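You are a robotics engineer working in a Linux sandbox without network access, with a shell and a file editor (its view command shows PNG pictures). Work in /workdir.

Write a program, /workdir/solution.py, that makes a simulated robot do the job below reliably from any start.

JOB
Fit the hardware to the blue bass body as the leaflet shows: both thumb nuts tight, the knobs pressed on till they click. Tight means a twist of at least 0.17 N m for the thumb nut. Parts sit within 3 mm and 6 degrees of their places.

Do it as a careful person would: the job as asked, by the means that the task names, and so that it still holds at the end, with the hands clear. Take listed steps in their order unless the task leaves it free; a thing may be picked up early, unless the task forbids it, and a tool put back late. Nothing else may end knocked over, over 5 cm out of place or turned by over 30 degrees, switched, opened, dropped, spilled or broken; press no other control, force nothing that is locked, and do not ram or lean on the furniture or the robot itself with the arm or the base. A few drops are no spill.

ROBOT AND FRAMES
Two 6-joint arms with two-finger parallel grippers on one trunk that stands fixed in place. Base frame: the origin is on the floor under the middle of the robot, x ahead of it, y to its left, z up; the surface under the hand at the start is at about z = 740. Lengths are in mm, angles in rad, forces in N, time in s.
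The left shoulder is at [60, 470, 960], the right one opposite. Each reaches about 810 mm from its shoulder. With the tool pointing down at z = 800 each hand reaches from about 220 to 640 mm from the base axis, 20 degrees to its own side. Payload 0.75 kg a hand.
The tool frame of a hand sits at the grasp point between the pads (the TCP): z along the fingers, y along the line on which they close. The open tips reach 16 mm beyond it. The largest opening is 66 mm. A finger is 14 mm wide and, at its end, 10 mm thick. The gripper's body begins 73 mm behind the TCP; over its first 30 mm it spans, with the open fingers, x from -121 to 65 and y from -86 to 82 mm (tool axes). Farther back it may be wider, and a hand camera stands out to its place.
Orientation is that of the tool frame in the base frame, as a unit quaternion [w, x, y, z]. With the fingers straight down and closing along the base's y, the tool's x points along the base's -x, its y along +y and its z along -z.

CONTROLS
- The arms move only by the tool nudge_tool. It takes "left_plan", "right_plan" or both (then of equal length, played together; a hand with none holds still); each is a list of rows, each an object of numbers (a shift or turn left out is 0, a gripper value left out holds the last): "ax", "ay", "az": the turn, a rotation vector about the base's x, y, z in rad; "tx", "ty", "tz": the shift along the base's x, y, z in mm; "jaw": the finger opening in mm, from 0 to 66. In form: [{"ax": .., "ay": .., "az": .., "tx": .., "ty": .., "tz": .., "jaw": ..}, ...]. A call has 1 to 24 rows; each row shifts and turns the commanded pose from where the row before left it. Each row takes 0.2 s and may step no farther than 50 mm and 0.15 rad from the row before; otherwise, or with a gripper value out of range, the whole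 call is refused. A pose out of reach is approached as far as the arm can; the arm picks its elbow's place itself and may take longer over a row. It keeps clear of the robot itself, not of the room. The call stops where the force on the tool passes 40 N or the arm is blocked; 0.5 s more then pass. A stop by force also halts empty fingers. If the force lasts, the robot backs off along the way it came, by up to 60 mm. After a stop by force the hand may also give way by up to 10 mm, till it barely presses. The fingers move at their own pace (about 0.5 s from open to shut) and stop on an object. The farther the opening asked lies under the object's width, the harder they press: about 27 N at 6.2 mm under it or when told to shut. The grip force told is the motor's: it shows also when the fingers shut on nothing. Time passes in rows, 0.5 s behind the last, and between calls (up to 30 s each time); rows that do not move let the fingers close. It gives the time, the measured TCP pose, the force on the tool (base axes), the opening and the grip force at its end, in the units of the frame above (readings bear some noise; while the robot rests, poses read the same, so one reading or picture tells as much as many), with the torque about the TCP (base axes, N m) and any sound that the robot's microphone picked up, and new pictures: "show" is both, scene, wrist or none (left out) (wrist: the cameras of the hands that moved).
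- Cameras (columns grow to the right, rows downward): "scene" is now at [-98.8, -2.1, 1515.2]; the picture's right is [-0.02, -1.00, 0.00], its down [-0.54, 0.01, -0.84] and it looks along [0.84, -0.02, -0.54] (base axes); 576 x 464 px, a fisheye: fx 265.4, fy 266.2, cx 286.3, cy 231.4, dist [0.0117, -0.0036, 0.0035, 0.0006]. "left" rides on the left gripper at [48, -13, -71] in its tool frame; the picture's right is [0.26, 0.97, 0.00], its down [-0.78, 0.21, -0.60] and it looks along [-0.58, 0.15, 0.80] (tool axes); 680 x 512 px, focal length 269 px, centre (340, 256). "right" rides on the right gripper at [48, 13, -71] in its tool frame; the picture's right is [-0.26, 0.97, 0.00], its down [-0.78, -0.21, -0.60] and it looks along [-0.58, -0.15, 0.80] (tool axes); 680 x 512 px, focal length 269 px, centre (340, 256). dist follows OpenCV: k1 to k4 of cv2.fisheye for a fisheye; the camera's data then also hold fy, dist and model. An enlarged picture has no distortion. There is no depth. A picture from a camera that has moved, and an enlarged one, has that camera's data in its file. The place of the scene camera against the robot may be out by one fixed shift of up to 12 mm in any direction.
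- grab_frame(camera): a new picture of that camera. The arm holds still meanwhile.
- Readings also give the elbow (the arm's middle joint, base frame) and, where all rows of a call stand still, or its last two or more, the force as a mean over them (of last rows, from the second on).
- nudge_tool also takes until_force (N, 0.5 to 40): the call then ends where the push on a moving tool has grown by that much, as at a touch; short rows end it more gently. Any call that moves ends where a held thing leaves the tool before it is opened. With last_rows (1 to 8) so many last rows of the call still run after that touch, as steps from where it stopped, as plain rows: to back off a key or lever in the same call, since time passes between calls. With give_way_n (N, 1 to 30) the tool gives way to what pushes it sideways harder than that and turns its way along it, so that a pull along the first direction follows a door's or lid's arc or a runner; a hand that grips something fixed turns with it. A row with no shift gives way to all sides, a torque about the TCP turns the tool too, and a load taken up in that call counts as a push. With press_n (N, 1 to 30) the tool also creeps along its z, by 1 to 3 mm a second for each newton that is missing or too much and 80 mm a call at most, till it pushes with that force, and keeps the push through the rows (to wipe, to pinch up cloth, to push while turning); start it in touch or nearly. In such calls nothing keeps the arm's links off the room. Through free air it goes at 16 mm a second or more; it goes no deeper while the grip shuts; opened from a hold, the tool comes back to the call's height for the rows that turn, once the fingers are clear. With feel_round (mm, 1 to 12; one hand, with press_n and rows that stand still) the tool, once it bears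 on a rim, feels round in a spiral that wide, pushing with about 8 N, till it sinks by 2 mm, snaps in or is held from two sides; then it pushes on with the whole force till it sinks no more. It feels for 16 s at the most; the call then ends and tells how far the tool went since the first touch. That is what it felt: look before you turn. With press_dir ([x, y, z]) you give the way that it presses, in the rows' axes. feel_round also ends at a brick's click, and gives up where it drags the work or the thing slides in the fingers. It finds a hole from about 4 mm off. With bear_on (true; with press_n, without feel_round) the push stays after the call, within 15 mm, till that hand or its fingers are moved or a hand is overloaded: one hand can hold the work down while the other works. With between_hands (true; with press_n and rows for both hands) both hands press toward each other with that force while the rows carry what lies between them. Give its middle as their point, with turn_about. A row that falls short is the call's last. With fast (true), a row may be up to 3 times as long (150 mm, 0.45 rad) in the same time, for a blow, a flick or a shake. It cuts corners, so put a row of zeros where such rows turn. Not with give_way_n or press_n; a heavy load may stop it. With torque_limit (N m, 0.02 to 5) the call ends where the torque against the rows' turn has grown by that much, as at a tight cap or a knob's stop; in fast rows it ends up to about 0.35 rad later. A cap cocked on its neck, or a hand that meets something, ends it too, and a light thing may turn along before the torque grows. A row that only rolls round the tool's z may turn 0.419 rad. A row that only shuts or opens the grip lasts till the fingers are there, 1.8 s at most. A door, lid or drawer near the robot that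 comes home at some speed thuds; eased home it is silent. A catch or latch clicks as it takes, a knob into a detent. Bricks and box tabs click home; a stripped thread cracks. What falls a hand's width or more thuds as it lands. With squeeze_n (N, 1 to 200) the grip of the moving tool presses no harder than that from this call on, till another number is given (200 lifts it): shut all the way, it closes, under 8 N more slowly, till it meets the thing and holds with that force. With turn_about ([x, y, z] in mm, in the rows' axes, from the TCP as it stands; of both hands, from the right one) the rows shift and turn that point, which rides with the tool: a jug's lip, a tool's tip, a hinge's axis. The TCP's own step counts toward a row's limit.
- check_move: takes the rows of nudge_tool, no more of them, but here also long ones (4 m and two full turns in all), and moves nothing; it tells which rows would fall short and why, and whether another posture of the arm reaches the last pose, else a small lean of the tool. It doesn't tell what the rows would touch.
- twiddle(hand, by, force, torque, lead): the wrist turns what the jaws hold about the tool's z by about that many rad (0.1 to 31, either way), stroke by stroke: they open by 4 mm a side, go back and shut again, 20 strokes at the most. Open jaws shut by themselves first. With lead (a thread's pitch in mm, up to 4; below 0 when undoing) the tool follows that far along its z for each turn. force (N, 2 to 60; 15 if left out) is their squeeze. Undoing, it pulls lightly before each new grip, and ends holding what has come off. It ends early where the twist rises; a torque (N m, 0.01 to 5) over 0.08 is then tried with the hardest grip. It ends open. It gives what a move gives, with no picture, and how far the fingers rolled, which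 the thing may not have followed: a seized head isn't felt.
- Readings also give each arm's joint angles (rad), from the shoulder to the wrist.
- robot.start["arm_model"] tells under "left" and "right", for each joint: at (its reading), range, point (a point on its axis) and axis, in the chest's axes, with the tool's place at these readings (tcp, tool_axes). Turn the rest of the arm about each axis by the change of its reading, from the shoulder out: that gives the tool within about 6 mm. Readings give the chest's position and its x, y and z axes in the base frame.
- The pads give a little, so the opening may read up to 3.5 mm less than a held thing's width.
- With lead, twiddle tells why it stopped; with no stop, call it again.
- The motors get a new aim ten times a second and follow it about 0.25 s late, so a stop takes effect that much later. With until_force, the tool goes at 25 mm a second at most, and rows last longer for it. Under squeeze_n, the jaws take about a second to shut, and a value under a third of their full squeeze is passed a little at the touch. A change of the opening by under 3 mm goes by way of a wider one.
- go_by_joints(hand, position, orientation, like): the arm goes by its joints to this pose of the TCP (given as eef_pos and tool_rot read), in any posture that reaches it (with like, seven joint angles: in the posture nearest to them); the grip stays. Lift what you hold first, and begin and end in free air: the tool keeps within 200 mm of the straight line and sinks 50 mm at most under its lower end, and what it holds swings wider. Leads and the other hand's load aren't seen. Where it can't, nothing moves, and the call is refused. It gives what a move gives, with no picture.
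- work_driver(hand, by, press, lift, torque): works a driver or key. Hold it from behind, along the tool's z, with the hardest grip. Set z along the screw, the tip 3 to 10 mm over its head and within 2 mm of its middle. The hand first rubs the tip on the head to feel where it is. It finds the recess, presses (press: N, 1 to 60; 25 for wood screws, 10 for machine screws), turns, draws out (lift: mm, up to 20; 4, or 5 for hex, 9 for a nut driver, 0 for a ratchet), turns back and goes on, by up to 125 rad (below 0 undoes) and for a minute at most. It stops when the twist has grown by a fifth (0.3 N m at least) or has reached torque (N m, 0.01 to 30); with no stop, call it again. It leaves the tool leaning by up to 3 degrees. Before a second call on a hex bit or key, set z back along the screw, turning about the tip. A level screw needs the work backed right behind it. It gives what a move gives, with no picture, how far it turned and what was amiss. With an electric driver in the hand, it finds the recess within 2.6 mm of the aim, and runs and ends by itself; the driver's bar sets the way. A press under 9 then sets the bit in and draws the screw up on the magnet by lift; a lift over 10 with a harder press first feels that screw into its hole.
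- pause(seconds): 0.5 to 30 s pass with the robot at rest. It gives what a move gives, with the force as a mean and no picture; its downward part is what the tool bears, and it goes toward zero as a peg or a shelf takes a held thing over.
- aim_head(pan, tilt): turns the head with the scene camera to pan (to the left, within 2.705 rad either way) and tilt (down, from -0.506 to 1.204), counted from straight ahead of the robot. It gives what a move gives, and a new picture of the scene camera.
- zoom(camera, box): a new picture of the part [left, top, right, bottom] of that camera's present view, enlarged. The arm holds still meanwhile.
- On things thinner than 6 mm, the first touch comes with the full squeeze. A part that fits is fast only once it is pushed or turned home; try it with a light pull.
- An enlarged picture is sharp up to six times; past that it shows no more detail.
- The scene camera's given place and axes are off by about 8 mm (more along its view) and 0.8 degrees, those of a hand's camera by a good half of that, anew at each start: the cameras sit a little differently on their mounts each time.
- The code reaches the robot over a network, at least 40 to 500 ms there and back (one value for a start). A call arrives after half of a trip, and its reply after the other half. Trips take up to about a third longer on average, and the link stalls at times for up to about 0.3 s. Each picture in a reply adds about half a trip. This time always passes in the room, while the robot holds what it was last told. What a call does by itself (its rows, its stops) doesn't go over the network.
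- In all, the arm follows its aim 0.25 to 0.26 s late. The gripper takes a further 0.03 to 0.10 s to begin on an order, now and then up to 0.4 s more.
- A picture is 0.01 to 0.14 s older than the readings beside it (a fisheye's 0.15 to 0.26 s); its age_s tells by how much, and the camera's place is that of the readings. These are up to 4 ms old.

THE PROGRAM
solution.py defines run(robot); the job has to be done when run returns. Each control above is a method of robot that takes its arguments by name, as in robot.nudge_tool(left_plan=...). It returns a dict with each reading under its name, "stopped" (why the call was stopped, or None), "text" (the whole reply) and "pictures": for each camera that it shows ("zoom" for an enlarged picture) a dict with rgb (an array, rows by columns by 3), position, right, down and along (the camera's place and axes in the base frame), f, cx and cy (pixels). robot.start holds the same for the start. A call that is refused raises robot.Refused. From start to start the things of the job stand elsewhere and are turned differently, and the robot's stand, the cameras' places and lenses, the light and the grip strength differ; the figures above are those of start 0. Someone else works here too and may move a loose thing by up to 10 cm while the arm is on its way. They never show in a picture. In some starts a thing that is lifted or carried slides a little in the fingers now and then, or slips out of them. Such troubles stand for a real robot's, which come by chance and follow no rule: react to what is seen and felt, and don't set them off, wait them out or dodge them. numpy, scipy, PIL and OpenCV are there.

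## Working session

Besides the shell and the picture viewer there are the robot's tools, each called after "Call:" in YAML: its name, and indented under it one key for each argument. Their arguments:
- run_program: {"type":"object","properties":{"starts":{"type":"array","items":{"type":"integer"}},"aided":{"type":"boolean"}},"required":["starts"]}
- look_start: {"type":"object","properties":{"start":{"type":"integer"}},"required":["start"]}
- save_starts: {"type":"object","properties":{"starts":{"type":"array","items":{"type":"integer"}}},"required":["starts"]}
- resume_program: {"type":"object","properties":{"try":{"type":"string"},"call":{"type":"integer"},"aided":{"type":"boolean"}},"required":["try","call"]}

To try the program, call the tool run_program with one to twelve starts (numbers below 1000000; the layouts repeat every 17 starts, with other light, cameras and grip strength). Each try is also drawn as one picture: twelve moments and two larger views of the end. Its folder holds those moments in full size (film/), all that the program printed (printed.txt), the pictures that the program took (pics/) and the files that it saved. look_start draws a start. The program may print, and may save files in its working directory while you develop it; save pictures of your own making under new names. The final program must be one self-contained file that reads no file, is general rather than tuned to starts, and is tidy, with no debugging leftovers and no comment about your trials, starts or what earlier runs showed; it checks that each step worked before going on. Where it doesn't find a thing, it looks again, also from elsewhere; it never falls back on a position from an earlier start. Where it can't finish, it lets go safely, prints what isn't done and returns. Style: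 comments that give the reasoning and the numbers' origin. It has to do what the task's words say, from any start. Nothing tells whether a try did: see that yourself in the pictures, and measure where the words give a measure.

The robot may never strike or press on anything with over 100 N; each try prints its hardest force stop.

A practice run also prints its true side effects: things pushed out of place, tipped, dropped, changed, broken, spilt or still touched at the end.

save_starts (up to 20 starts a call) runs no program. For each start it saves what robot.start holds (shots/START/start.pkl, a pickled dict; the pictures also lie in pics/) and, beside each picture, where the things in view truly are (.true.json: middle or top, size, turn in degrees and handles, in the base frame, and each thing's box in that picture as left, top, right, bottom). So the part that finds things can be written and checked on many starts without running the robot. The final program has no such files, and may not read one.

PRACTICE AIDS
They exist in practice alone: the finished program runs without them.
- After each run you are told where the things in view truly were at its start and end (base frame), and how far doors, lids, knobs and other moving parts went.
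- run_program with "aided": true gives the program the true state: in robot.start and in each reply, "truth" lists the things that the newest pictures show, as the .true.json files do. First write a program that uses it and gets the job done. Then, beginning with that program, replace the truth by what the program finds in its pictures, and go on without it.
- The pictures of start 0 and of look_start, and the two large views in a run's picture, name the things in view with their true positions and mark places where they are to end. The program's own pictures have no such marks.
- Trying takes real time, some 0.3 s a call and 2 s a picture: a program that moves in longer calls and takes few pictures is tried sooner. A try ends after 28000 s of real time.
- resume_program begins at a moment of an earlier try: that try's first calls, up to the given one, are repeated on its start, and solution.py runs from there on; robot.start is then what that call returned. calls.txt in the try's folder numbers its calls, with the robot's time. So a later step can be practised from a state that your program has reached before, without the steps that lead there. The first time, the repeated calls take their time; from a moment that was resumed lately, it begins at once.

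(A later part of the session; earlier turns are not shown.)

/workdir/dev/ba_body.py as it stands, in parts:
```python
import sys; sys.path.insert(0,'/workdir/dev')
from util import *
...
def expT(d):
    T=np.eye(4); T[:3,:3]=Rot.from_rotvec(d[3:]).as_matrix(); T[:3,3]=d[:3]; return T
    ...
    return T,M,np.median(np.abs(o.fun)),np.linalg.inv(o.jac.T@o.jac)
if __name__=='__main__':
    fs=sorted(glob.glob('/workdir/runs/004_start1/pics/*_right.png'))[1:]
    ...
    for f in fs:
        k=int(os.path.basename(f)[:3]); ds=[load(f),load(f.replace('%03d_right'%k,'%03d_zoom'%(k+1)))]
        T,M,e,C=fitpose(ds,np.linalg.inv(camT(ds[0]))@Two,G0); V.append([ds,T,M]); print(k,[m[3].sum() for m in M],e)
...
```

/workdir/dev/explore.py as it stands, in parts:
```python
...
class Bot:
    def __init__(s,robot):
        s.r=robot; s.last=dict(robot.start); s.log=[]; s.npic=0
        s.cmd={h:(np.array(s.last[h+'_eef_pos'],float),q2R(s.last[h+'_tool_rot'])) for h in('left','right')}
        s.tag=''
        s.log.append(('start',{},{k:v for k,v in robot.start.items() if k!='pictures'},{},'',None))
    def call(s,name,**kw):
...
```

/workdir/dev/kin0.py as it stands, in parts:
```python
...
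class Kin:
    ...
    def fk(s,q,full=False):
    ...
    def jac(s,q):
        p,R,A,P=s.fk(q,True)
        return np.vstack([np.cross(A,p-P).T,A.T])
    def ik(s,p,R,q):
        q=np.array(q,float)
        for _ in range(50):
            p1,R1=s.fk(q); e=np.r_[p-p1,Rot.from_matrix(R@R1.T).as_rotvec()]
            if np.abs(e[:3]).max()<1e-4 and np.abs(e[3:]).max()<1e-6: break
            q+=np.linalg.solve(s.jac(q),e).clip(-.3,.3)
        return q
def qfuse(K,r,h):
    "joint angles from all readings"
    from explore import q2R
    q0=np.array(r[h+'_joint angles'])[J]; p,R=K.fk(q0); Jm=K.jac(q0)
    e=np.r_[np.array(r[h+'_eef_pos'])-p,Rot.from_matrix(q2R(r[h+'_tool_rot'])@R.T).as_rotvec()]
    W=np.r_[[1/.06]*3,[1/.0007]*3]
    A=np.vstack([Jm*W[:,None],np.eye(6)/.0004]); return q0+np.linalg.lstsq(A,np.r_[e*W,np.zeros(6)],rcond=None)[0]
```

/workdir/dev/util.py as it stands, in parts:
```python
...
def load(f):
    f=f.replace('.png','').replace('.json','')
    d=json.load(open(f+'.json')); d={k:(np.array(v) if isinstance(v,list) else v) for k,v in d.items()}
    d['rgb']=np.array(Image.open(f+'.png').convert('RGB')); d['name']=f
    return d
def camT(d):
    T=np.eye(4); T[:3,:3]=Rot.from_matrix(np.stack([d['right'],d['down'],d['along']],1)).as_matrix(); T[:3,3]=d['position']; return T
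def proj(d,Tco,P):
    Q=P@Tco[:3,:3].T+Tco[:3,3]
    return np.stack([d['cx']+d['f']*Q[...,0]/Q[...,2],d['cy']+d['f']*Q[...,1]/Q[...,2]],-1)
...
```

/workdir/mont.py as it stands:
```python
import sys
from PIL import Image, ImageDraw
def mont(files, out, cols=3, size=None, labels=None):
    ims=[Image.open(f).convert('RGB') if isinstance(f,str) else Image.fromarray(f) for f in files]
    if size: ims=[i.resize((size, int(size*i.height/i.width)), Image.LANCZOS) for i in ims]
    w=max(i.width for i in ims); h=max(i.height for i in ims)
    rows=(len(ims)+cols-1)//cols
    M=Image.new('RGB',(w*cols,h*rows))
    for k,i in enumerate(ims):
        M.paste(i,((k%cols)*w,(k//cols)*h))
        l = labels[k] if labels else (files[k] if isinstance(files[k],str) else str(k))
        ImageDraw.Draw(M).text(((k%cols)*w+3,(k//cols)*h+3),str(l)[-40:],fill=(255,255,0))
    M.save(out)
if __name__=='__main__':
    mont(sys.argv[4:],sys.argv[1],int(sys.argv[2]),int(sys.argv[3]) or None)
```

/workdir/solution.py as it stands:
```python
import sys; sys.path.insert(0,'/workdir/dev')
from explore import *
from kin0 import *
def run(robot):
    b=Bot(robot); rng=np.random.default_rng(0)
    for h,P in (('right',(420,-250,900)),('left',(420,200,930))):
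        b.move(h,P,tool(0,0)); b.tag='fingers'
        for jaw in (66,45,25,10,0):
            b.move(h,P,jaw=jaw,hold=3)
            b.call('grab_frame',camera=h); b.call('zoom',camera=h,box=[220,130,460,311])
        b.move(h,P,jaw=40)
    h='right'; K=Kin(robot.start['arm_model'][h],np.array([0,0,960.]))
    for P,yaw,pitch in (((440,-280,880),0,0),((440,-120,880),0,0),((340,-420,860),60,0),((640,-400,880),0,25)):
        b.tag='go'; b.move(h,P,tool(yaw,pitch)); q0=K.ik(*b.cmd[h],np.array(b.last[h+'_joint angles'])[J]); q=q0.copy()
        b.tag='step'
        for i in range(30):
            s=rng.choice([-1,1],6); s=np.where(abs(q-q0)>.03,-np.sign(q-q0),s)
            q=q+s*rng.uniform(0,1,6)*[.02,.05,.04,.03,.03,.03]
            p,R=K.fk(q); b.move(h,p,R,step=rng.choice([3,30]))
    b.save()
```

```bash
cd /workdir; ls -l --time-style=full-iso runs/007_start*/log.pkl runs/007_start*/solution.py | awk '{print $7,$9}'; python3 - <<'E'
import sys; sys.path.insert(0,'dev')
from kin0 import *; from explore import q2R
np.set_printoptions(precision=1,suppress=True,linewidth=150,formatter={'float':lambda x:'%5.1f'%x})
for run in ('007_start1','007_start19'):
    L=pickle.load(open(f'runs/{run}/log.pkl','rb'))
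    h='right';K=Kin(L[0][2]['arm_model'][h],np.array([0,0,960.]))
    groups=[]
    for name,kw,r,pics,tag,cmd in L[1:]:
        if tag not in('go','step'): continue
        q=qfuse(K,r,h); qc=K.ik(*cmd[h],q)
        if tag=='go':
            if not groups or groups[-1]: groups.append([])
        else:
            tau=(K.jac(q)*np.array([.001]*3+[1]*3)[:,None]).T@np.r_[r[h+'_ft_force'],r[h+'_wrist_torque']]
            groups[-1].append(np.r_[(qc-q)*1000,(q-qp)*1000,len(kw['right_plan']),tau])
        qp=q
    for g in groups:
        g=np.array(g); print(run)
        for j in range(6):
            e=g[:,j]; d=g[:,6+j]; p=d>4; m=d<-4
            k=np.polyfit(e,g[:,13+j],1)
            print('  j',j,'pos %5.1f sd %3.1f  neg %5.1f sd %3.1f'%(e[p].mean(),e[p].std(),e[m].mean(),e[m].std()),' mid %5.1f half %4.1f'%((e[p].mean()+e[m].mean())/2,(e[p].mean()-e[m].mean())/2),' kp %6.1f zero %5.1f res %4.1f'%(k[0]*1000,-k[1]/k[0],np.std(g[:,13+j]-np.polyval(k,e))/abs(k[0])))
E
```

```text
07:31:04.796167440 runs/007_start1/log.pkl
07:27:51.335295043 runs/007_start1/solution.py
07:30:34.425504908 runs/007_start19/log.pkl
07:27:52.229376953 runs/007_start19/solution.py
007_start1
  j 0 pos   7.1 sd 2.0  neg   3.5 sd 1.8  mid   5.3 half  1.8  kp  -46.2 zero   6.1 res  5.0
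  j 1 pos  19.1 sd 2.7  neg  -7.8 sd 2.8  mid   5.7 half 13.4  kp  -57.3 zero  14.3 res 12.4
  j 2 pos  -5.6 sd 5.7  neg -15.1 sd 5.0  mid -10.4 half  4.7  kp -171.8 zero -10.6 res  6.5
  j 3 pos  -7.2 sd 2.8  neg -14.7 sd 2.0  mid -10.9 half  3.8  kp  -16.3 zero  -9.1 res  6.9
  j 4 pos   3.3 sd 4.1  neg  -0.7 sd 4.1  mid   1.3 half  2.0  kp  -40.2 zero   1.0 res 27.6
  j 5 pos  14.7 sd 2.4  neg   7.5 sd 2.5  mid  11.1 half  3.6  kp   -1.8 zero  16.3 res 25.0
007_start1
  j 0 pos   3.7 sd 2.0  neg  -1.2 sd 1.9  mid   1.3 half  2.4  kp   -3.8 zero  -0.3 res 70.6
  j 1 pos  14.6 sd 4.4  neg -17.3 sd 3.2  mid  -1.4 half 15.9  kp  -60.0 zero   4.0 res 16.3
  j 2 pos  -9.8 sd 7.3  neg -20.0 sd 7.4  mid -14.9 half  5.1  kp -120.7 zero -17.6 res 13.0
  j 3 pos   1.2 sd 2.4  neg  -4.7 sd 2.5  mid  -1.8 half  3.0  kp  -15.2 zero  -1.7 res  6.6
  j 4 pos  12.9 sd 3.7  neg  10.2 sd 5.9  mid  11.5 half  1.4  kp   -2.1 zero -157.7 res 688.5
  j 5 pos   6.1 sd 3.3  neg   0.3 sd 2.8  mid   3.2 half  2.9  kp   -3.8 zero   2.8 res  8.5
007_start1
  j 0 pos  18.4 sd 4.4  neg  13.7 sd 2.6  mid  16.0 half  2.3  kp   -2.1 zero  10.8 res 90.4
  j 1 pos  13.8 sd 2.7  neg  -7.2 sd 2.2  mid   3.3 half 10.5  kp  -48.0 zero   8.3 res 12.6
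  j 2 pos  20.0 sd 2.9  neg   9.3 sd 2.0  mid  14.7 half  5.4  kp -243.4 zero  14.9 res  3.4
  j 3 pos -28.7 sd 3.3  neg -35.0 sd 3.1  mid -31.9 half  3.1  kp  -13.0 zero -33.4 res  7.1
  j 4 pos -34.3 sd 1.6  neg -40.7 sd 4.1  mid -37.5 half  3.2  kp  -76.3 zero -39.2 res 11.3
  j 5 pos  40.3 sd 5.8  neg  34.2 sd 3.9  mid  37.3 half  3.0  kp   -0.8 zero  29.9 res 68.7
007_start1
  j 0 pos   6.0 sd 3.2  neg   3.6 sd 2.0  mid   4.8 half  1.2  kp  -24.0 zero   3.0 res 15.1
  j 1 pos  14.1 sd 2.9  neg -17.2 sd 2.5  mid  -1.6 half 15.6  kp  -77.0 zero   6.2 res 11.1
  j 2 pos -11.2 sd 7.2  neg -19.0 sd 4.7  mid -15.1 half  3.9  kp -146.3 zero -14.1 res  9.7
  j 3 pos -19.2 sd 4.6  neg -24.7 sd 4.4  mid -21.9 half  2.8  kp   -4.4 zero -23.6 res 18.9
  j 4 pos   8.0 sd 4.7  neg   3.7 sd 5.5  mid   5.8 half  2.2  kp   -0.4 zero -416.3 res 3057.9
  j 5 pos  21.8 sd 5.1  neg  23.2 sd 4.3  mid  22.5 half -0.7  kp    0.6 zero  17.6 res 99.5
007_start19
  j 0 pos   9.8 sd 0.8  neg   4.1 sd 1.3  mid   7.0 half  2.8  kp  -34.8 zero   6.8 res  6.1
  j 1 pos  18.9 sd 1.9  neg  -7.6 sd 1.6  mid   5.6 half 13.3  kp  -52.3 zero  14.3 res 17.1
  j 2 pos  -6.4 sd 2.3  neg -19.6 sd 3.1  mid -13.0 half  6.6  kp -228.7 zero -13.1 res  4.6
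  j 3 pos  -9.7 sd 2.4  neg -15.0 sd 1.9  mid -12.4 half  2.6  kp  -11.7 zero -12.6 res  7.9
  j 4 pos   4.1 sd 3.8  neg  -1.6 sd 3.1  mid   1.2 half  2.9  kp  -13.8 zero  -4.5 res 90.8
  j 5 pos  14.0 sd 2.1  neg  11.0 sd 2.8  mid  12.5 half  1.5  kp   -3.4 zero  13.2 res 11.8
007_start19
  j 0 pos   4.6 sd 3.1  neg  -0.1 sd 1.3  mid   2.3 half  2.4  kp  -55.4 zero   1.2 res  5.9
  j 1 pos  17.8 sd 3.5  neg -13.6 sd 2.0  mid   2.1 half 15.7  kp  -63.1 zero   8.6 res 17.5
  j 2 pos -18.2 sd 6.0  neg -27.1 sd 4.2  mid -22.6 half  4.5  kp -216.4 zero -22.8 res  6.8
  j 3 pos  -1.0 sd 1.8  neg  -6.9 sd 2.6  mid  -3.9 half  3.0  kp  -14.0 zero  -5.8 res 11.9
  j 4 pos  16.3 sd 3.0  neg  10.5 sd 4.5  mid  13.4 half  2.9  kp  -56.3 zero   6.8 res 26.2
  j 5 pos   6.5 sd 3.8  neg   2.2 sd 2.6  mid   4.4 half  2.1  kp   -2.3 zero   4.0 res 12.5
007_start19
  j 0 pos  19.9 sd 1.6  neg  14.2 sd 1.8  mid  17.0 half  2.9  kp   -0.9 zero -17.9 res 182.4
  j 1 pos  15.1 sd 2.2  neg  -4.6 sd 3.3  mid   5.3 half  9.9  kp  -47.8 zero  11.3 res 13.5
  j 2 pos  17.0 sd 2.9  neg   3.4 sd 2.4  mid  10.2 half  6.8  kp -212.8 zero  10.2 res  4.0
  j 3 pos -28.7 sd 3.6  neg -31.7 sd 3.2  mid -30.2 half  1.5  kp  -15.2 zero -30.8 res  6.2
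  j 4 pos -34.2 sd 4.2  neg -40.2 sd 3.2  mid -37.2 half  3.0  kp -102.4 zero -39.1 res  8.2
  j 5 pos  39.0 sd 3.7  neg  34.9 sd 3.5  mid  37.0 half  2.1  kp   -2.1 zero  38.2 res 20.1
007_start19
  j 0 pos   8.8 sd 1.9  neg   5.3 sd 1.8  mid   7.0 half  1.7  kp  -16.7 zero   4.2 res 18.9
  j 1 pos  18.0 sd 1.5  neg -16.2 sd 1.5  mid   0.9 half 17.1  kp  -61.0 zero  10.8 res 16.9
  j 2 pos -12.7 sd 3.3  neg -24.9 sd 4.7  mid -18.8 half  6.1  kp -214.7 zero -20.0 res  5.4
  j 3 pos -23.5 sd 4.0  neg -27.1 sd 3.7  mid -25.3 half  1.8  kp   -6.6 zero -26.6 res 13.5
  j 4 pos  10.9 sd 4.2  neg   4.0 sd 3.9  mid   7.4 half  3.5  kp   23.3 zero  16.5 res 52.9
  j 5 pos  26.5 sd 4.4  neg  26.0 sd 5.0  mid  26.2 half  0.2  kp    0.9 zero  32.7 res 52.7
```

```bash
cd /workdir; python3 - <<'E'
import sys; sys.path.insert(0,'dev')
from kin0 import *; from explore import q2R
np.set_printoptions(precision=1,suppress=True,linewidth=170,formatter={'float':lambda x:'%5.1f'%x})
for run in ('007_start1','007_start19'):
    L=pickle.load(open(f'runs/{run}/log.pkl','rb'))
    h='right';K=Kin(L[0][2]['arm_model'][h],np.array([0,0,960.]))
    print(L[0][2]['right_tool_rot'])
    groups=[]
    for name,kw,r,pics,tag,cmd in L[1:]:
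        if tag not in('go','step'): continue
        q=qfuse(K,r,h); qc=K.ik(*cmd[h],q)
        if tag=='go':
            if not groups or groups[-1]: groups.append([])
        else:
            p,R=K.fk(q); w=np.degrees(Rot.from_matrix(cmd[h][1]@R.T).as_rotvec())
            groups[-1].append(np.r_[cmd[h][0]-p,w*10,R.T@w*10,(qc-q)*1000,(q-qp)*1000,len(kw['right_plan'])])
        qp=q
    for g in groups: print(np.mean(g,0)[:9])
    if run=='007_start19':
        for x in groups[1][:24]: print(x[:6],x[9:15],x[15:])
E
```

```text
[-0.004, -0.002, 1.0, -0.006]
[  2.8   1.6   0.4  -4.1  -4.7   0.1   4.2  -4.6   0.1]
[  1.7   1.6   4.3   1.0  -2.9  -0.7  -1.0  -2.9   0.7]
[  1.5  -0.2  -3.9 -11.5 -14.4  -0.7  18.0   3.5   1.0]
[  4.0   0.4   7.2  -5.9  -9.2  -3.4   6.9  -9.1   0.9]
[-0.004, -0.002, 1.0, -0.007]
[  3.1   2.5   0.8  -4.3  -6.0   0.6   4.4  -5.9  -0.3]
[  2.6   2.6   4.8   0.9  -4.6  -0.4  -0.8  -4.6   0.5]
[  2.9   0.6  -3.6 -10.6 -15.4  -0.1  18.5   2.2   0.5]
[  4.9   1.0   7.1  -6.5  -9.4  -4.2   7.7  -9.3   1.4]
[  2.2  -0.6  -5.1  -5.1   1.7  -3.7] [ -2.0  16.2 -11.3  -4.9   3.2   5.8] [-12.0   5.6  -1.4   3.2  -6.5  10.3   1.0]
[  2.1   1.4  10.0   7.3  -6.8  -2.0] [ -1.4 -14.7  -8.9   1.9   6.1   1.7] [-14.3 -10.3  33.5  10.7  -4.2 -17.2   1.0]
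[  0.8   5.0  -1.8  -3.3   1.0   0.4] [  7.5  19.9 -29.4  -3.0  14.6   8.2] [  7.4  15.3   6.5  10.0   3.3  16.0   1.0]
[  3.5   4.3  -0.4   3.5  -3.1   0.1] [  1.3  14.4 -24.6   1.0   2.2   0.8] [  0.7  15.0 -39.3  12.9  -2.1 -19.5   1.0]
[  4.2   5.5  14.5  10.5 -14.0   2.3] [  3.5 -12.5 -27.0  -2.9   9.0   0.6] [  1.3  -6.9 -12.1  -6.0 -35.1  -5.8   9.0]
[  4.1   4.4   2.0   2.4  -2.2  -0.4] [  0.7  16.1 -35.7   0.2  13.9   1.9] [ 18.6  -0.7  -0.2  13.7  -4.6  20.1   1.0]
[  1.0  -0.9  -4.9  -9.2   6.2  -1.3] [ -0.9  20.0 -19.2  -4.9  17.9   3.5] [  0.1   8.4   6.4  -6.7  25.7  26.1   7.0]
[  2.9  -0.2  10.8  -0.2  -7.9   0.8] [ -0.4 -13.2 -14.7 -10.2  18.0   2.0] [ -6.8  -2.6  31.6  -4.9   7.1 -23.1   5.0]
[  6.1   2.9  14.2   6.9 -13.1   1.5] [ -1.2 -11.5 -29.8  -7.0  16.3  -1.4] [ -0.6  -0.8  -8.1  -9.0  31.0   0.2   1.0]
[  4.0   3.7  13.3  11.2 -13.1  -2.1] [  0.4 -15.8 -17.9  -0.7   3.4   4.5] [-14.5 -32.0 -15.2   4.3  -2.7   7.0   1.0]
[  2.9   3.0   0.6   0.5  -3.5   1.1] [  2.0  11.1 -22.0  -3.6   5.8   1.1] [  1.7  15.6 -28.7  -8.8 -16.3  28.1   6.0]
[  1.0   0.7  -3.5  -2.7   4.1   1.1] [ -0.8  14.9 -14.8   1.4   8.4  -2.7] [ 21.0  37.4  -0.0  17.4  -0.1  -8.9   1.0]
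[  1.2  -0.4  -3.7  -6.6   0.4  -2.6] [  0.9  12.9 -10.4  -8.2   5.8   8.2] [  0.2   1.8   8.4 -20.1  -5.3  14.0   3.0]
[  0.9  -0.1   9.8   2.1  -3.6  -2.6] [ -0.8 -15.5  -6.8  -1.5  15.1   4.7] [-17.9  -0.4  35.8  18.4  14.1 -23.2   1.0]
[  2.6   0.8  -3.8  -4.4   1.0  -2.2] [ -0.6  18.2 -20.0  -4.6   8.0   5.0] [ -4.8   5.1   6.4 -14.3  -9.0  19.9   7.0]
[  4.0   5.4  14.0   8.2 -13.7   3.5] [  4.7 -13.4 -25.9  -5.7  11.9   0.4] [  7.0  -3.1 -17.5 -20.9  11.7  -9.3   9.0]
[  3.7   5.5  14.4   6.4 -15.0   3.8] [  6.7 -11.4 -29.6  -9.9  14.3   2.6] [ 11.9 -11.8 -35.2 -15.9  13.5 -27.4   1.0]
[  1.0   0.3  -5.0  -7.2   6.9  -1.7] [ -0.4  22.4 -23.1  -1.1  18.1   2.8] [ -7.1   8.4  20.6   2.2 -21.1 -17.1  11.0]
[  3.5   3.2  13.5   5.2 -13.5  -1.8] [  3.5 -15.8 -19.3  -8.6  11.5   9.1] [-21.4  -6.5  -1.9   1.6  25.7 -30.0   9.0]
[  2.7   4.4   8.7   3.0  -9.7  -1.0] [  5.6  -3.9 -23.7  -7.4  11.7   9.3] [ 14.2  -1.1   1.4 -17.7  -6.0   1.9   1.0]
[ -1.0   3.8   1.4  -4.5   1.6  -1.9] [  8.1  10.3 -23.2  -3.0  20.5  12.0] [  3.4  -0.3  13.9  13.0   7.1   7.9   1.0]
[ -0.7   2.9  -5.4  -6.3   5.8   2.5] [  5.5  23.4 -23.2  -0.9  14.7   1.4] [ 15.1  16.5  13.6   7.0 -10.6  -7.7   7.0]
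[ -0.1   4.8   4.0  -0.8  -4.9  -2.0] [  9.4   2.1 -18.5  -6.0  11.5  15.1] [ 15.9  -0.1  29.1   2.6 -23.1  14.6   4.0]
[  6.9   4.7  14.5  10.1 -16.5  -1.4] [  0.1 -11.1 -30.9  -7.2   9.0   4.6] [-10.2 -31.7 -26.1 -17.0 -13.0 -14.5  14.0]
```

```bash
cd /workdir
python3 - <<'E'
import sys; sys.path.insert(0,'dev')
from util import *
from mont import mont
fs=sorted(glob.glob('runs/007_start1/pics/*_zoom.png')); gs=sorted(glob.glob('runs/007_start1/pics/*_right.png'))
ims=[(255*(load(f)['rgb']/255.)**.55).astype(np.uint8) for f in [fs[1],fs[2],fs[4],fs[7],gs[1],gs[3]]]
mont(ims,'pics/m.png',3,600)
L=pickle.load(open('runs/007_start1/log.pkl','rb'))
print([e[2][e[1]['camera']+'_gripper_width'] for e in L if e[0]=='zoom'],fs[:3])
E
```

```text
[66.1, 45.2, 24.8, 9.9, 0.0, 66.1, 44.7, 25.0, 9.9, 0.0] ['runs/007_start1/pics/004_zoom.png', 'runs/007_start1/pics/008_zoom.png', 'runs/007_start1/pics/011_zoom.png']
```

View /workdir/pics/m.png

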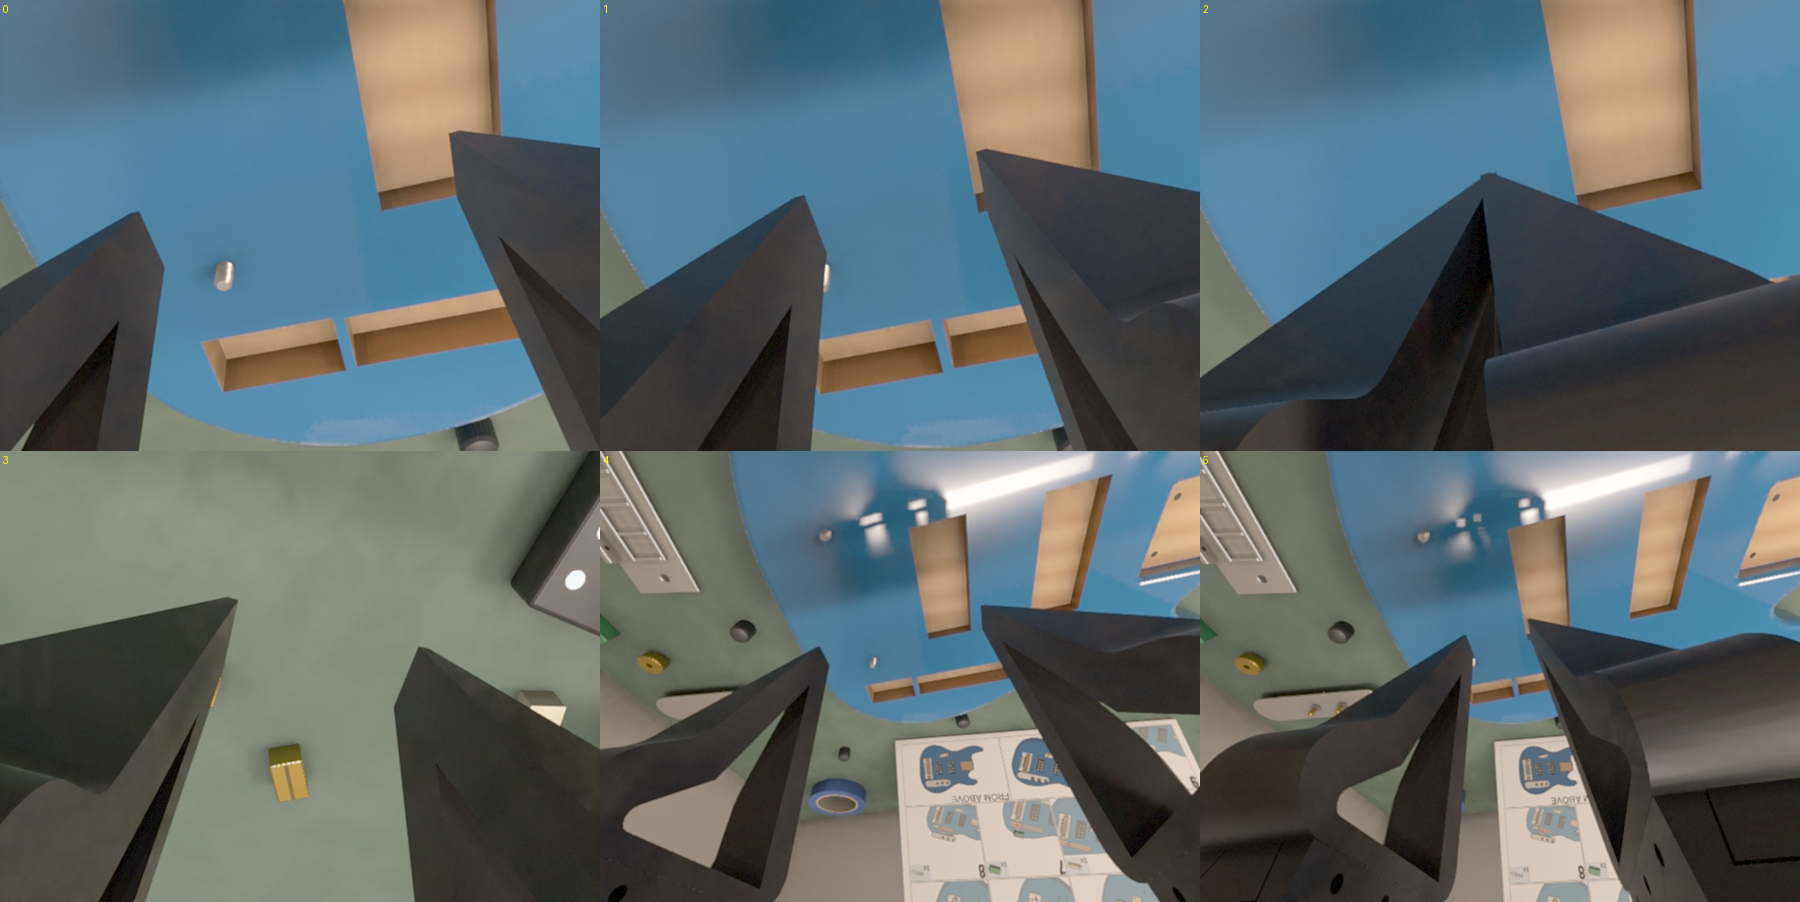

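```bash
cd /workdir; cat > dev/ba_finger.py <<'E'
import sys; sys.path.insert(0,'/workdir/dev')
from util import *; from explore import q2R
from ba_body import expT
from scipy.optimize import least_squares
from scipy.ndimage import map_coordinates, gaussian_filter, gaussian_filter1d
def toolT(r,h):
    T=np.eye(4); T[:3,:3]=q2R(r[h+'_tool_rot']); T[:3,3]=r[h+'_eef_pos']; return T
groups=[]
for run in ('007_start1','007_start19'):
    L=pickle.load(open(f'/workdir/runs/{run}/log.pkl','rb')); Z=[e for e in L if e[0]=='zoom']
    fs=sorted(glob.glob(f'/workdir/runs/{run}/pics/*_zoom.png'))
    for h in('right','left'):
        ds=[]
        for e,f in zip(Z,fs):
            if e[1]['camera']==h and e[2][h+'_gripper_width']>20:
                k=int(os.path.basename(f)[:3])
                for d in (load(f),load(f.replace('%03d_zoom'%k,'%03d_%s'%(k-1,h)))):
                    d['w']=e[2][h+'_gripper_width']; d['Tct']=np.linalg.inv(camT(d))@toolT(e[2],h); ds.append(d)
        groups.append([ds,ds[0]['Tct'],ds[0]['Tct'],h])
for i in range(17):
    s=pickle.load(open(f'/workdir/shots/{i}/start.pkl','rb'))
    for h in('right','left'):
        d=dict(s['pictures'][h]); d['w']=s[h+'_gripper_width']; T=np.linalg.inv(camT(d))@toolT(s,h); groups.append([[d],T,T,h])
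for h in('right','left'):
    X=np.array([np.r_[np.linalg.inv(g[1])[:3,3],np.degrees(Rot.from_matrix(np.linalg.inv(g[1])[:3,:3]).as_rotvec())] for g in groups[4:] if g[3]==h]); print(h,X.mean(0),X.std(0))
d=groups[0][0][2]; k=680/600
def tri(ul,ur):
    o=least_squares(lambda p:np.r_[proj(d,d['Tct'],p*[1,-1,1]-[0,d['w']/2,0])-np.array(ul)*k,proj(d,d['Tct'],p+[0,d['w']/2,0])-np.array(ur)*k],[0,0,10]); return o.x,o.fun
print(tri((139,212),(449,134)),tri((132,212),(459,131)),tri((164,267),(457,198)))
# params: A(x,y,z) B(x,y,z) A'(x,y) slopes outer (dx,dy per -z), slopes far (dx,dy)
def lines(m):
    A=m[0:3];B=m[3:6];A2=np.r_[m[6:8],m[2]]
    return [(A+(B-A)*.1,A+(B-A)*.9,8),(A2+np.r_[m[8:10],-1]*1,A2+np.r_[m[8:10],-1]*16,12),(B+np.r_[m[10:12],-1]*1,B+np.r_[m[10:12],-1]*45,14)]
def samples(m,w):
    P=[];D=[];S=[]
    for sg in(1,-1):
        for j,(a,b,n) in enumerate(lines(m)):
            t=np.linspace(0,1,n)[:,None]; p=a+t*(b-a)+[0,w/2,0]; P.append(p*[1,sg,1]); D.append(np.tile((b-a)*[1,sg,1],(n,1))); S+=[sg*(1 if j!=1 else -1)]*n
    return np.vstack(P),np.vstack(D),np.array(S)
def search(d,T,m,R):
    if 'L' not in d: d['L']=gaussian_filter(d['rgb'].astype(float).sum(2)/3,.7)
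    P,D,S=samples(m,d['w']); u=proj(d,T,P); t=proj(d,T,P+D*.01)-u; n=np.stack([-t[:,1],t[:,0]],1); n/=np.linalg.norm(n,axis=1)[:,None]; n*=S[:,None]
    s=np.arange(-R-1,R+1.01,.5); X=u[:,None]+s[None,:,None]*n[:,None]
    ok=(X[...,0].min(1)>2)&(X[...,0].max(1)<678)&(X[...,1].min(1)>2)&(X[...,1].max(1)<510)
    F=map_coordinates(d['L'],[X[...,1]-.5,X[...,0]-.5],order=1); i=np.arange(len(P))
    g=np.gradient(np.log(F+10) if R>3 else F,axis=1)
    if R>3: g=g*(F<70)
    kk=g[:,1:-1].argmax(1)+1; a,b,c=g[i,kk-1],g[i,kk],g[i,kk+1]
    ok&=b>(.03 if R>3 else 2)
    return u+(s[kk]+.5*np.clip(.5*(a-c)/(a-2*b+c-1e-9),-1,1))[:,None]*n,n,ok
if __name__=='__main__':
    A=tri((139,212),(449,134))[0];A2=tri((132,212),(459,131))[0];B=tri((164,267),(457,198))[0]
    m=np.r_[A,B,A2[:2],.2,.6,-.2,0]
    def f(x):
        m[8:12]=x; out=[]
        for sg,j,p in((-1,1,(0,289)),(1,1,(600,148)),(-1,2,(139,450)),(1,2,(570,450))):
            a,b,_=lines(m)[j]; ua,ub=[proj(d,d['Tct'],(v+[0,d['w']/2,0])*[1,sg,1]) for v in(a,b)]; t=(ub-ua)/np.linalg.norm(ub-ua); e=np.array(p)*k-ua; out.append(t[0]*e[1]-t[1]*e[0])
        return np.r_[out,x*.1]
    f(least_squares(f,m[8:12].copy()).x); print(m)
    sc=np.array([1,1,1,.01,.01,.01])
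    def fitg(g,m,Rs,coarse):
        T=g[2]
        if coarse:
            dd=g[0][-1] if len(g[0])==1 else g[0][1]; search(dd,T,m,3); best=(-1e9,)
            P,D,S=samples(m,dd['w'])
            for dx in np.arange(-10,10.1,.7):
                for dy in np.arange(-10,10.1,.7):
                  for dz in(-6,-3,0,3,6):
                    Tt=expT([dx,dy,dz,0,0,0])@T; u=proj(dd,Tt,P); t=proj(dd,Tt,P+D*.01)-u; n=np.stack([-t[:,1],t[:,0]],1); n*=(S/np.linalg.norm(n,axis=1))[:,None]
                    v=lambda X:np.log(dd['L'][X[:,1].astype(int).clip(0,511),X[:,0].astype(int).clip(0,679)]+10)
                    s=np.minimum(v(u+2*n)-v(u-2*n),.5).sum()
                    if s>best[0]: best=(s,Tt)
            T=best[1]
        for R in Rs:
            M=[(dd,)+search(dd,T,m,R*(dd['f']/269 if R>3 else 1)) for dd in g[0]]
            def res(x):
                Tt=T@expT(x*sc); E=Tt@np.linalg.inv(g[1])
                return np.concatenate([((proj(dd,Tt,samples(m,dd['w'])[0][ok])-e[ok])*n[ok]).sum(1) for dd,e,n,ok in M]+[E[:3,3]/3*.5,Rot.from_matrix(E[:3,:3]).as_rotvec()/.006*.5])
            o=least_squares(res,np.zeros(6),loss='soft_l1',f_scale=.5,max_nfev=8); T=T@expT(o.x*sc)
        g[2]=T; return M,np.median(abs(o.fun))
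    for rnd in range(3):
        GG=groups[:4] if rnd<1 else groups
        Ms=[fitg(g,m,[6,4,3] if rnd<2 else [2.5],rnd==0 or (rnd==1 and i>3)) for i,g in enumerate(GG)]
        print([round(x[1],2) for x in Ms])
        from scipy.sparse import lil_matrix
        def res(x,parts=False):
            mm=x[:12]; out=[]
            for i,(g,(M,_)) in enumerate(zip(GG,Ms)):
                Tt=g[2]@expT(x[12+6*i:18+6*i]*sc); E=Tt@np.linalg.inv(g[1])
                out.append(np.concatenate([((proj(dd,Tt,samples(mm,dd['w'])[0][ok])-e[ok])*n[ok]).sum(1) for dd,e,n,ok in M]+[E[:3,3]/3*.3,Rot.from_matrix(E[:3,:3]).as_rotvec()/.006*.3]))
            return out if parts else np.concatenate(out)
        x0=np.r_[m,np.zeros(6*len(GG))]; ps=res(x0,True); Sp=lil_matrix((sum(map(len,ps)),len(x0))); r0=0
        for i,p in enumerate(ps): Sp[r0:r0+len(p),:12]=1; Sp[r0:r0+len(p),12+6*i:18+6*i]=1; r0+=len(p)
        from scipy.optimize._numdiff import approx_derivative, group_columns
        gr=group_columns(Sp)
        o=least_squares(res,x0,jac=lambda x:approx_derivative(res,x,method='2-point',abs_step=1e-5,sparsity=(Sp,gr)).toarray(),loss='soft_l1',f_scale=.5,max_nfev=25); m=o.x[:12]
        for i,g in enumerate(GG): g[2]=g[2]@expT(o.x[12+6*i:18+6*i]*sc)
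        np.set_printoptions(precision=3); print(m,np.median(abs(o.fun)))
    for h in('right','left'):
        X=np.array([np.r_[np.linalg.inv(g[2])[:3,3],(np.linalg.inv(g[2])-np.linalg.inv(g[1]))[:3,3],np.degrees(Rot.from_matrix(g[2][:3,:3].T@g[1][:3,:3]).as_rotvec())] for g in groups if g[3]==h]); print(h,X.mean(0),X.std(0)); print(X[:3])
E
time python3 dev/ba_finger.py
```

```text
right [ 48.08  12.64 -71.97 -25.65 -33.36 100.81] [0.57 0.44 0.26 0.06 0.07 0.07]
left [ 47.73 -12.84 -70.49 -31.13 -23.94  72.43] [0.79 0.57 1.09 0.06 0.07 0.07]
(array([ 9.54,  0.31, 16.74]), array([-0.26, -1.05,  0.24,  0.97])) (array([ 9.15,  1.84, 17.99]), array([-0.09, -0.35,  0.08,  0.32])) (array([-0.14,  0.12, 16.21]), array([-0.2 , -0.85,  0.18,  0.79]))
[ 9.54  0.31 16.74 -0.14  0.12 16.21  9.15  1.84  0.17  0.62 -0.42  0.12]
[np.float64(0.36), np.float64(0.48), np.float64(0.46), np.float64(0.48)]
[ 2.58  -0.016 13.309 -1.999 -0.06  13.205  7.827  1.844  0.218  0.394 -0.354  0.102] 0.30514854184169327
[np.float64(0.3), np.float64(0.38), np.float64(0.28), np.float64(0.34), np.float64(0.09), np.float64(0.18), np.float64(0.1), np.float64(0.12), np.float64(0.11), np.float64(0.11), np.float64(0.1), np.float64(0.1), np.float64(0.1), np.float64(0.15), np.float64(0.17), np.float64(0.11), np.float64(0.12), np.float64(0.16), np.float64(0.13), np.float64(0.37), np.float64(0.11), np.float64(0.15), np.float64(0.12), np.float64(0.12), np.float64(0.11), np.float64(0.1), np.float64(0.11), np.float64(0.12), np.float64(0.11), np.float64(0.13), np.float64(0.13), np.float64(0.18), np.float64(0.09), np.float64(0.23), np.float64(0.1), np.float64(0.13), np.float64(0.15), np.float64(0.13)]
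[-9.728 -0.154 14.763 -1.423 -0.047 14.984  8.412  2.12   0.205  0.425 -0.36   0.101] 0.15635778059696445
[np.float64(0.26), np.float64(0.37), np.float64(0.25), np.float64(0.35), np.float64(0.09), np.float64(0.37), np.float64(0.07), np.float64(0.11), np.float64(0.12), np.float64(0.1), np.float64(0.15), np.float64(0.1), np.float64(0.11), np.float64(0.13), np.float64(0.1), np.float64(0.13), np.float64(0.12), np.float64(0.15), np.float64(0.08), np.float64(0.21), np.float64(0.13), np.float64(0.13), np.float64(0.26), np.float64(0.1), np.float64(0.1), np.float64(0.13), np.float64(0.1), np.float64(0.12), np.float64(0.1), np.float64(0.14), np.float64(0.21), np.float64(0.14), np.float64(0.11), np.float64(0.16), np.float64(0.07), np.float64(0.13), np.float64(0.12), np.float64(0.14)]
[109.887   1.706  18.077  -1.423  -0.1    15.718   7.441   0.787   0.207   0.424  -0.359   0.101] 0.16210345383303165
right [ 47.311  13.075 -70.054  -0.772   0.458   1.908   0.011  -0.14    0.125] [3.978 1.867 4.636 4.059 2.027 4.538 0.234 0.377 0.256]
[[ 46.734  12.025 -72.461  -2.06   -0.307  -0.64   -0.31    0.035   0.236]
 [ 53.29   13.756 -68.284   5.91    1.175   3.712   0.049   0.002   0.251]
 [ 53.806  13.25  -74.174   5.405   0.882  -2.133  -0.17   -0.401   0.183]]
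left [ 48.12  -13.421 -71.749   0.369  -0.595  -1.244  -0.255   0.134  -0.034] [2.918 2.112 3.82  2.891 2.33  3.238 0.298 0.409 0.46 ]
[[ 43.468 -14.504 -67.408  -4.501  -1.142   3.224  -0.444   0.283  -0.575]
 [ 49.567 -11.026 -69.209   1.684   0.991   1.449  -0.251   0.247  -0.144]
 [ 46.769 -13.023 -74.014  -0.99    0.454  -2.851   0.052   0.496   1.353]]
real	1m33.287s
user	1m43.001s
sys	0m0.596s
```

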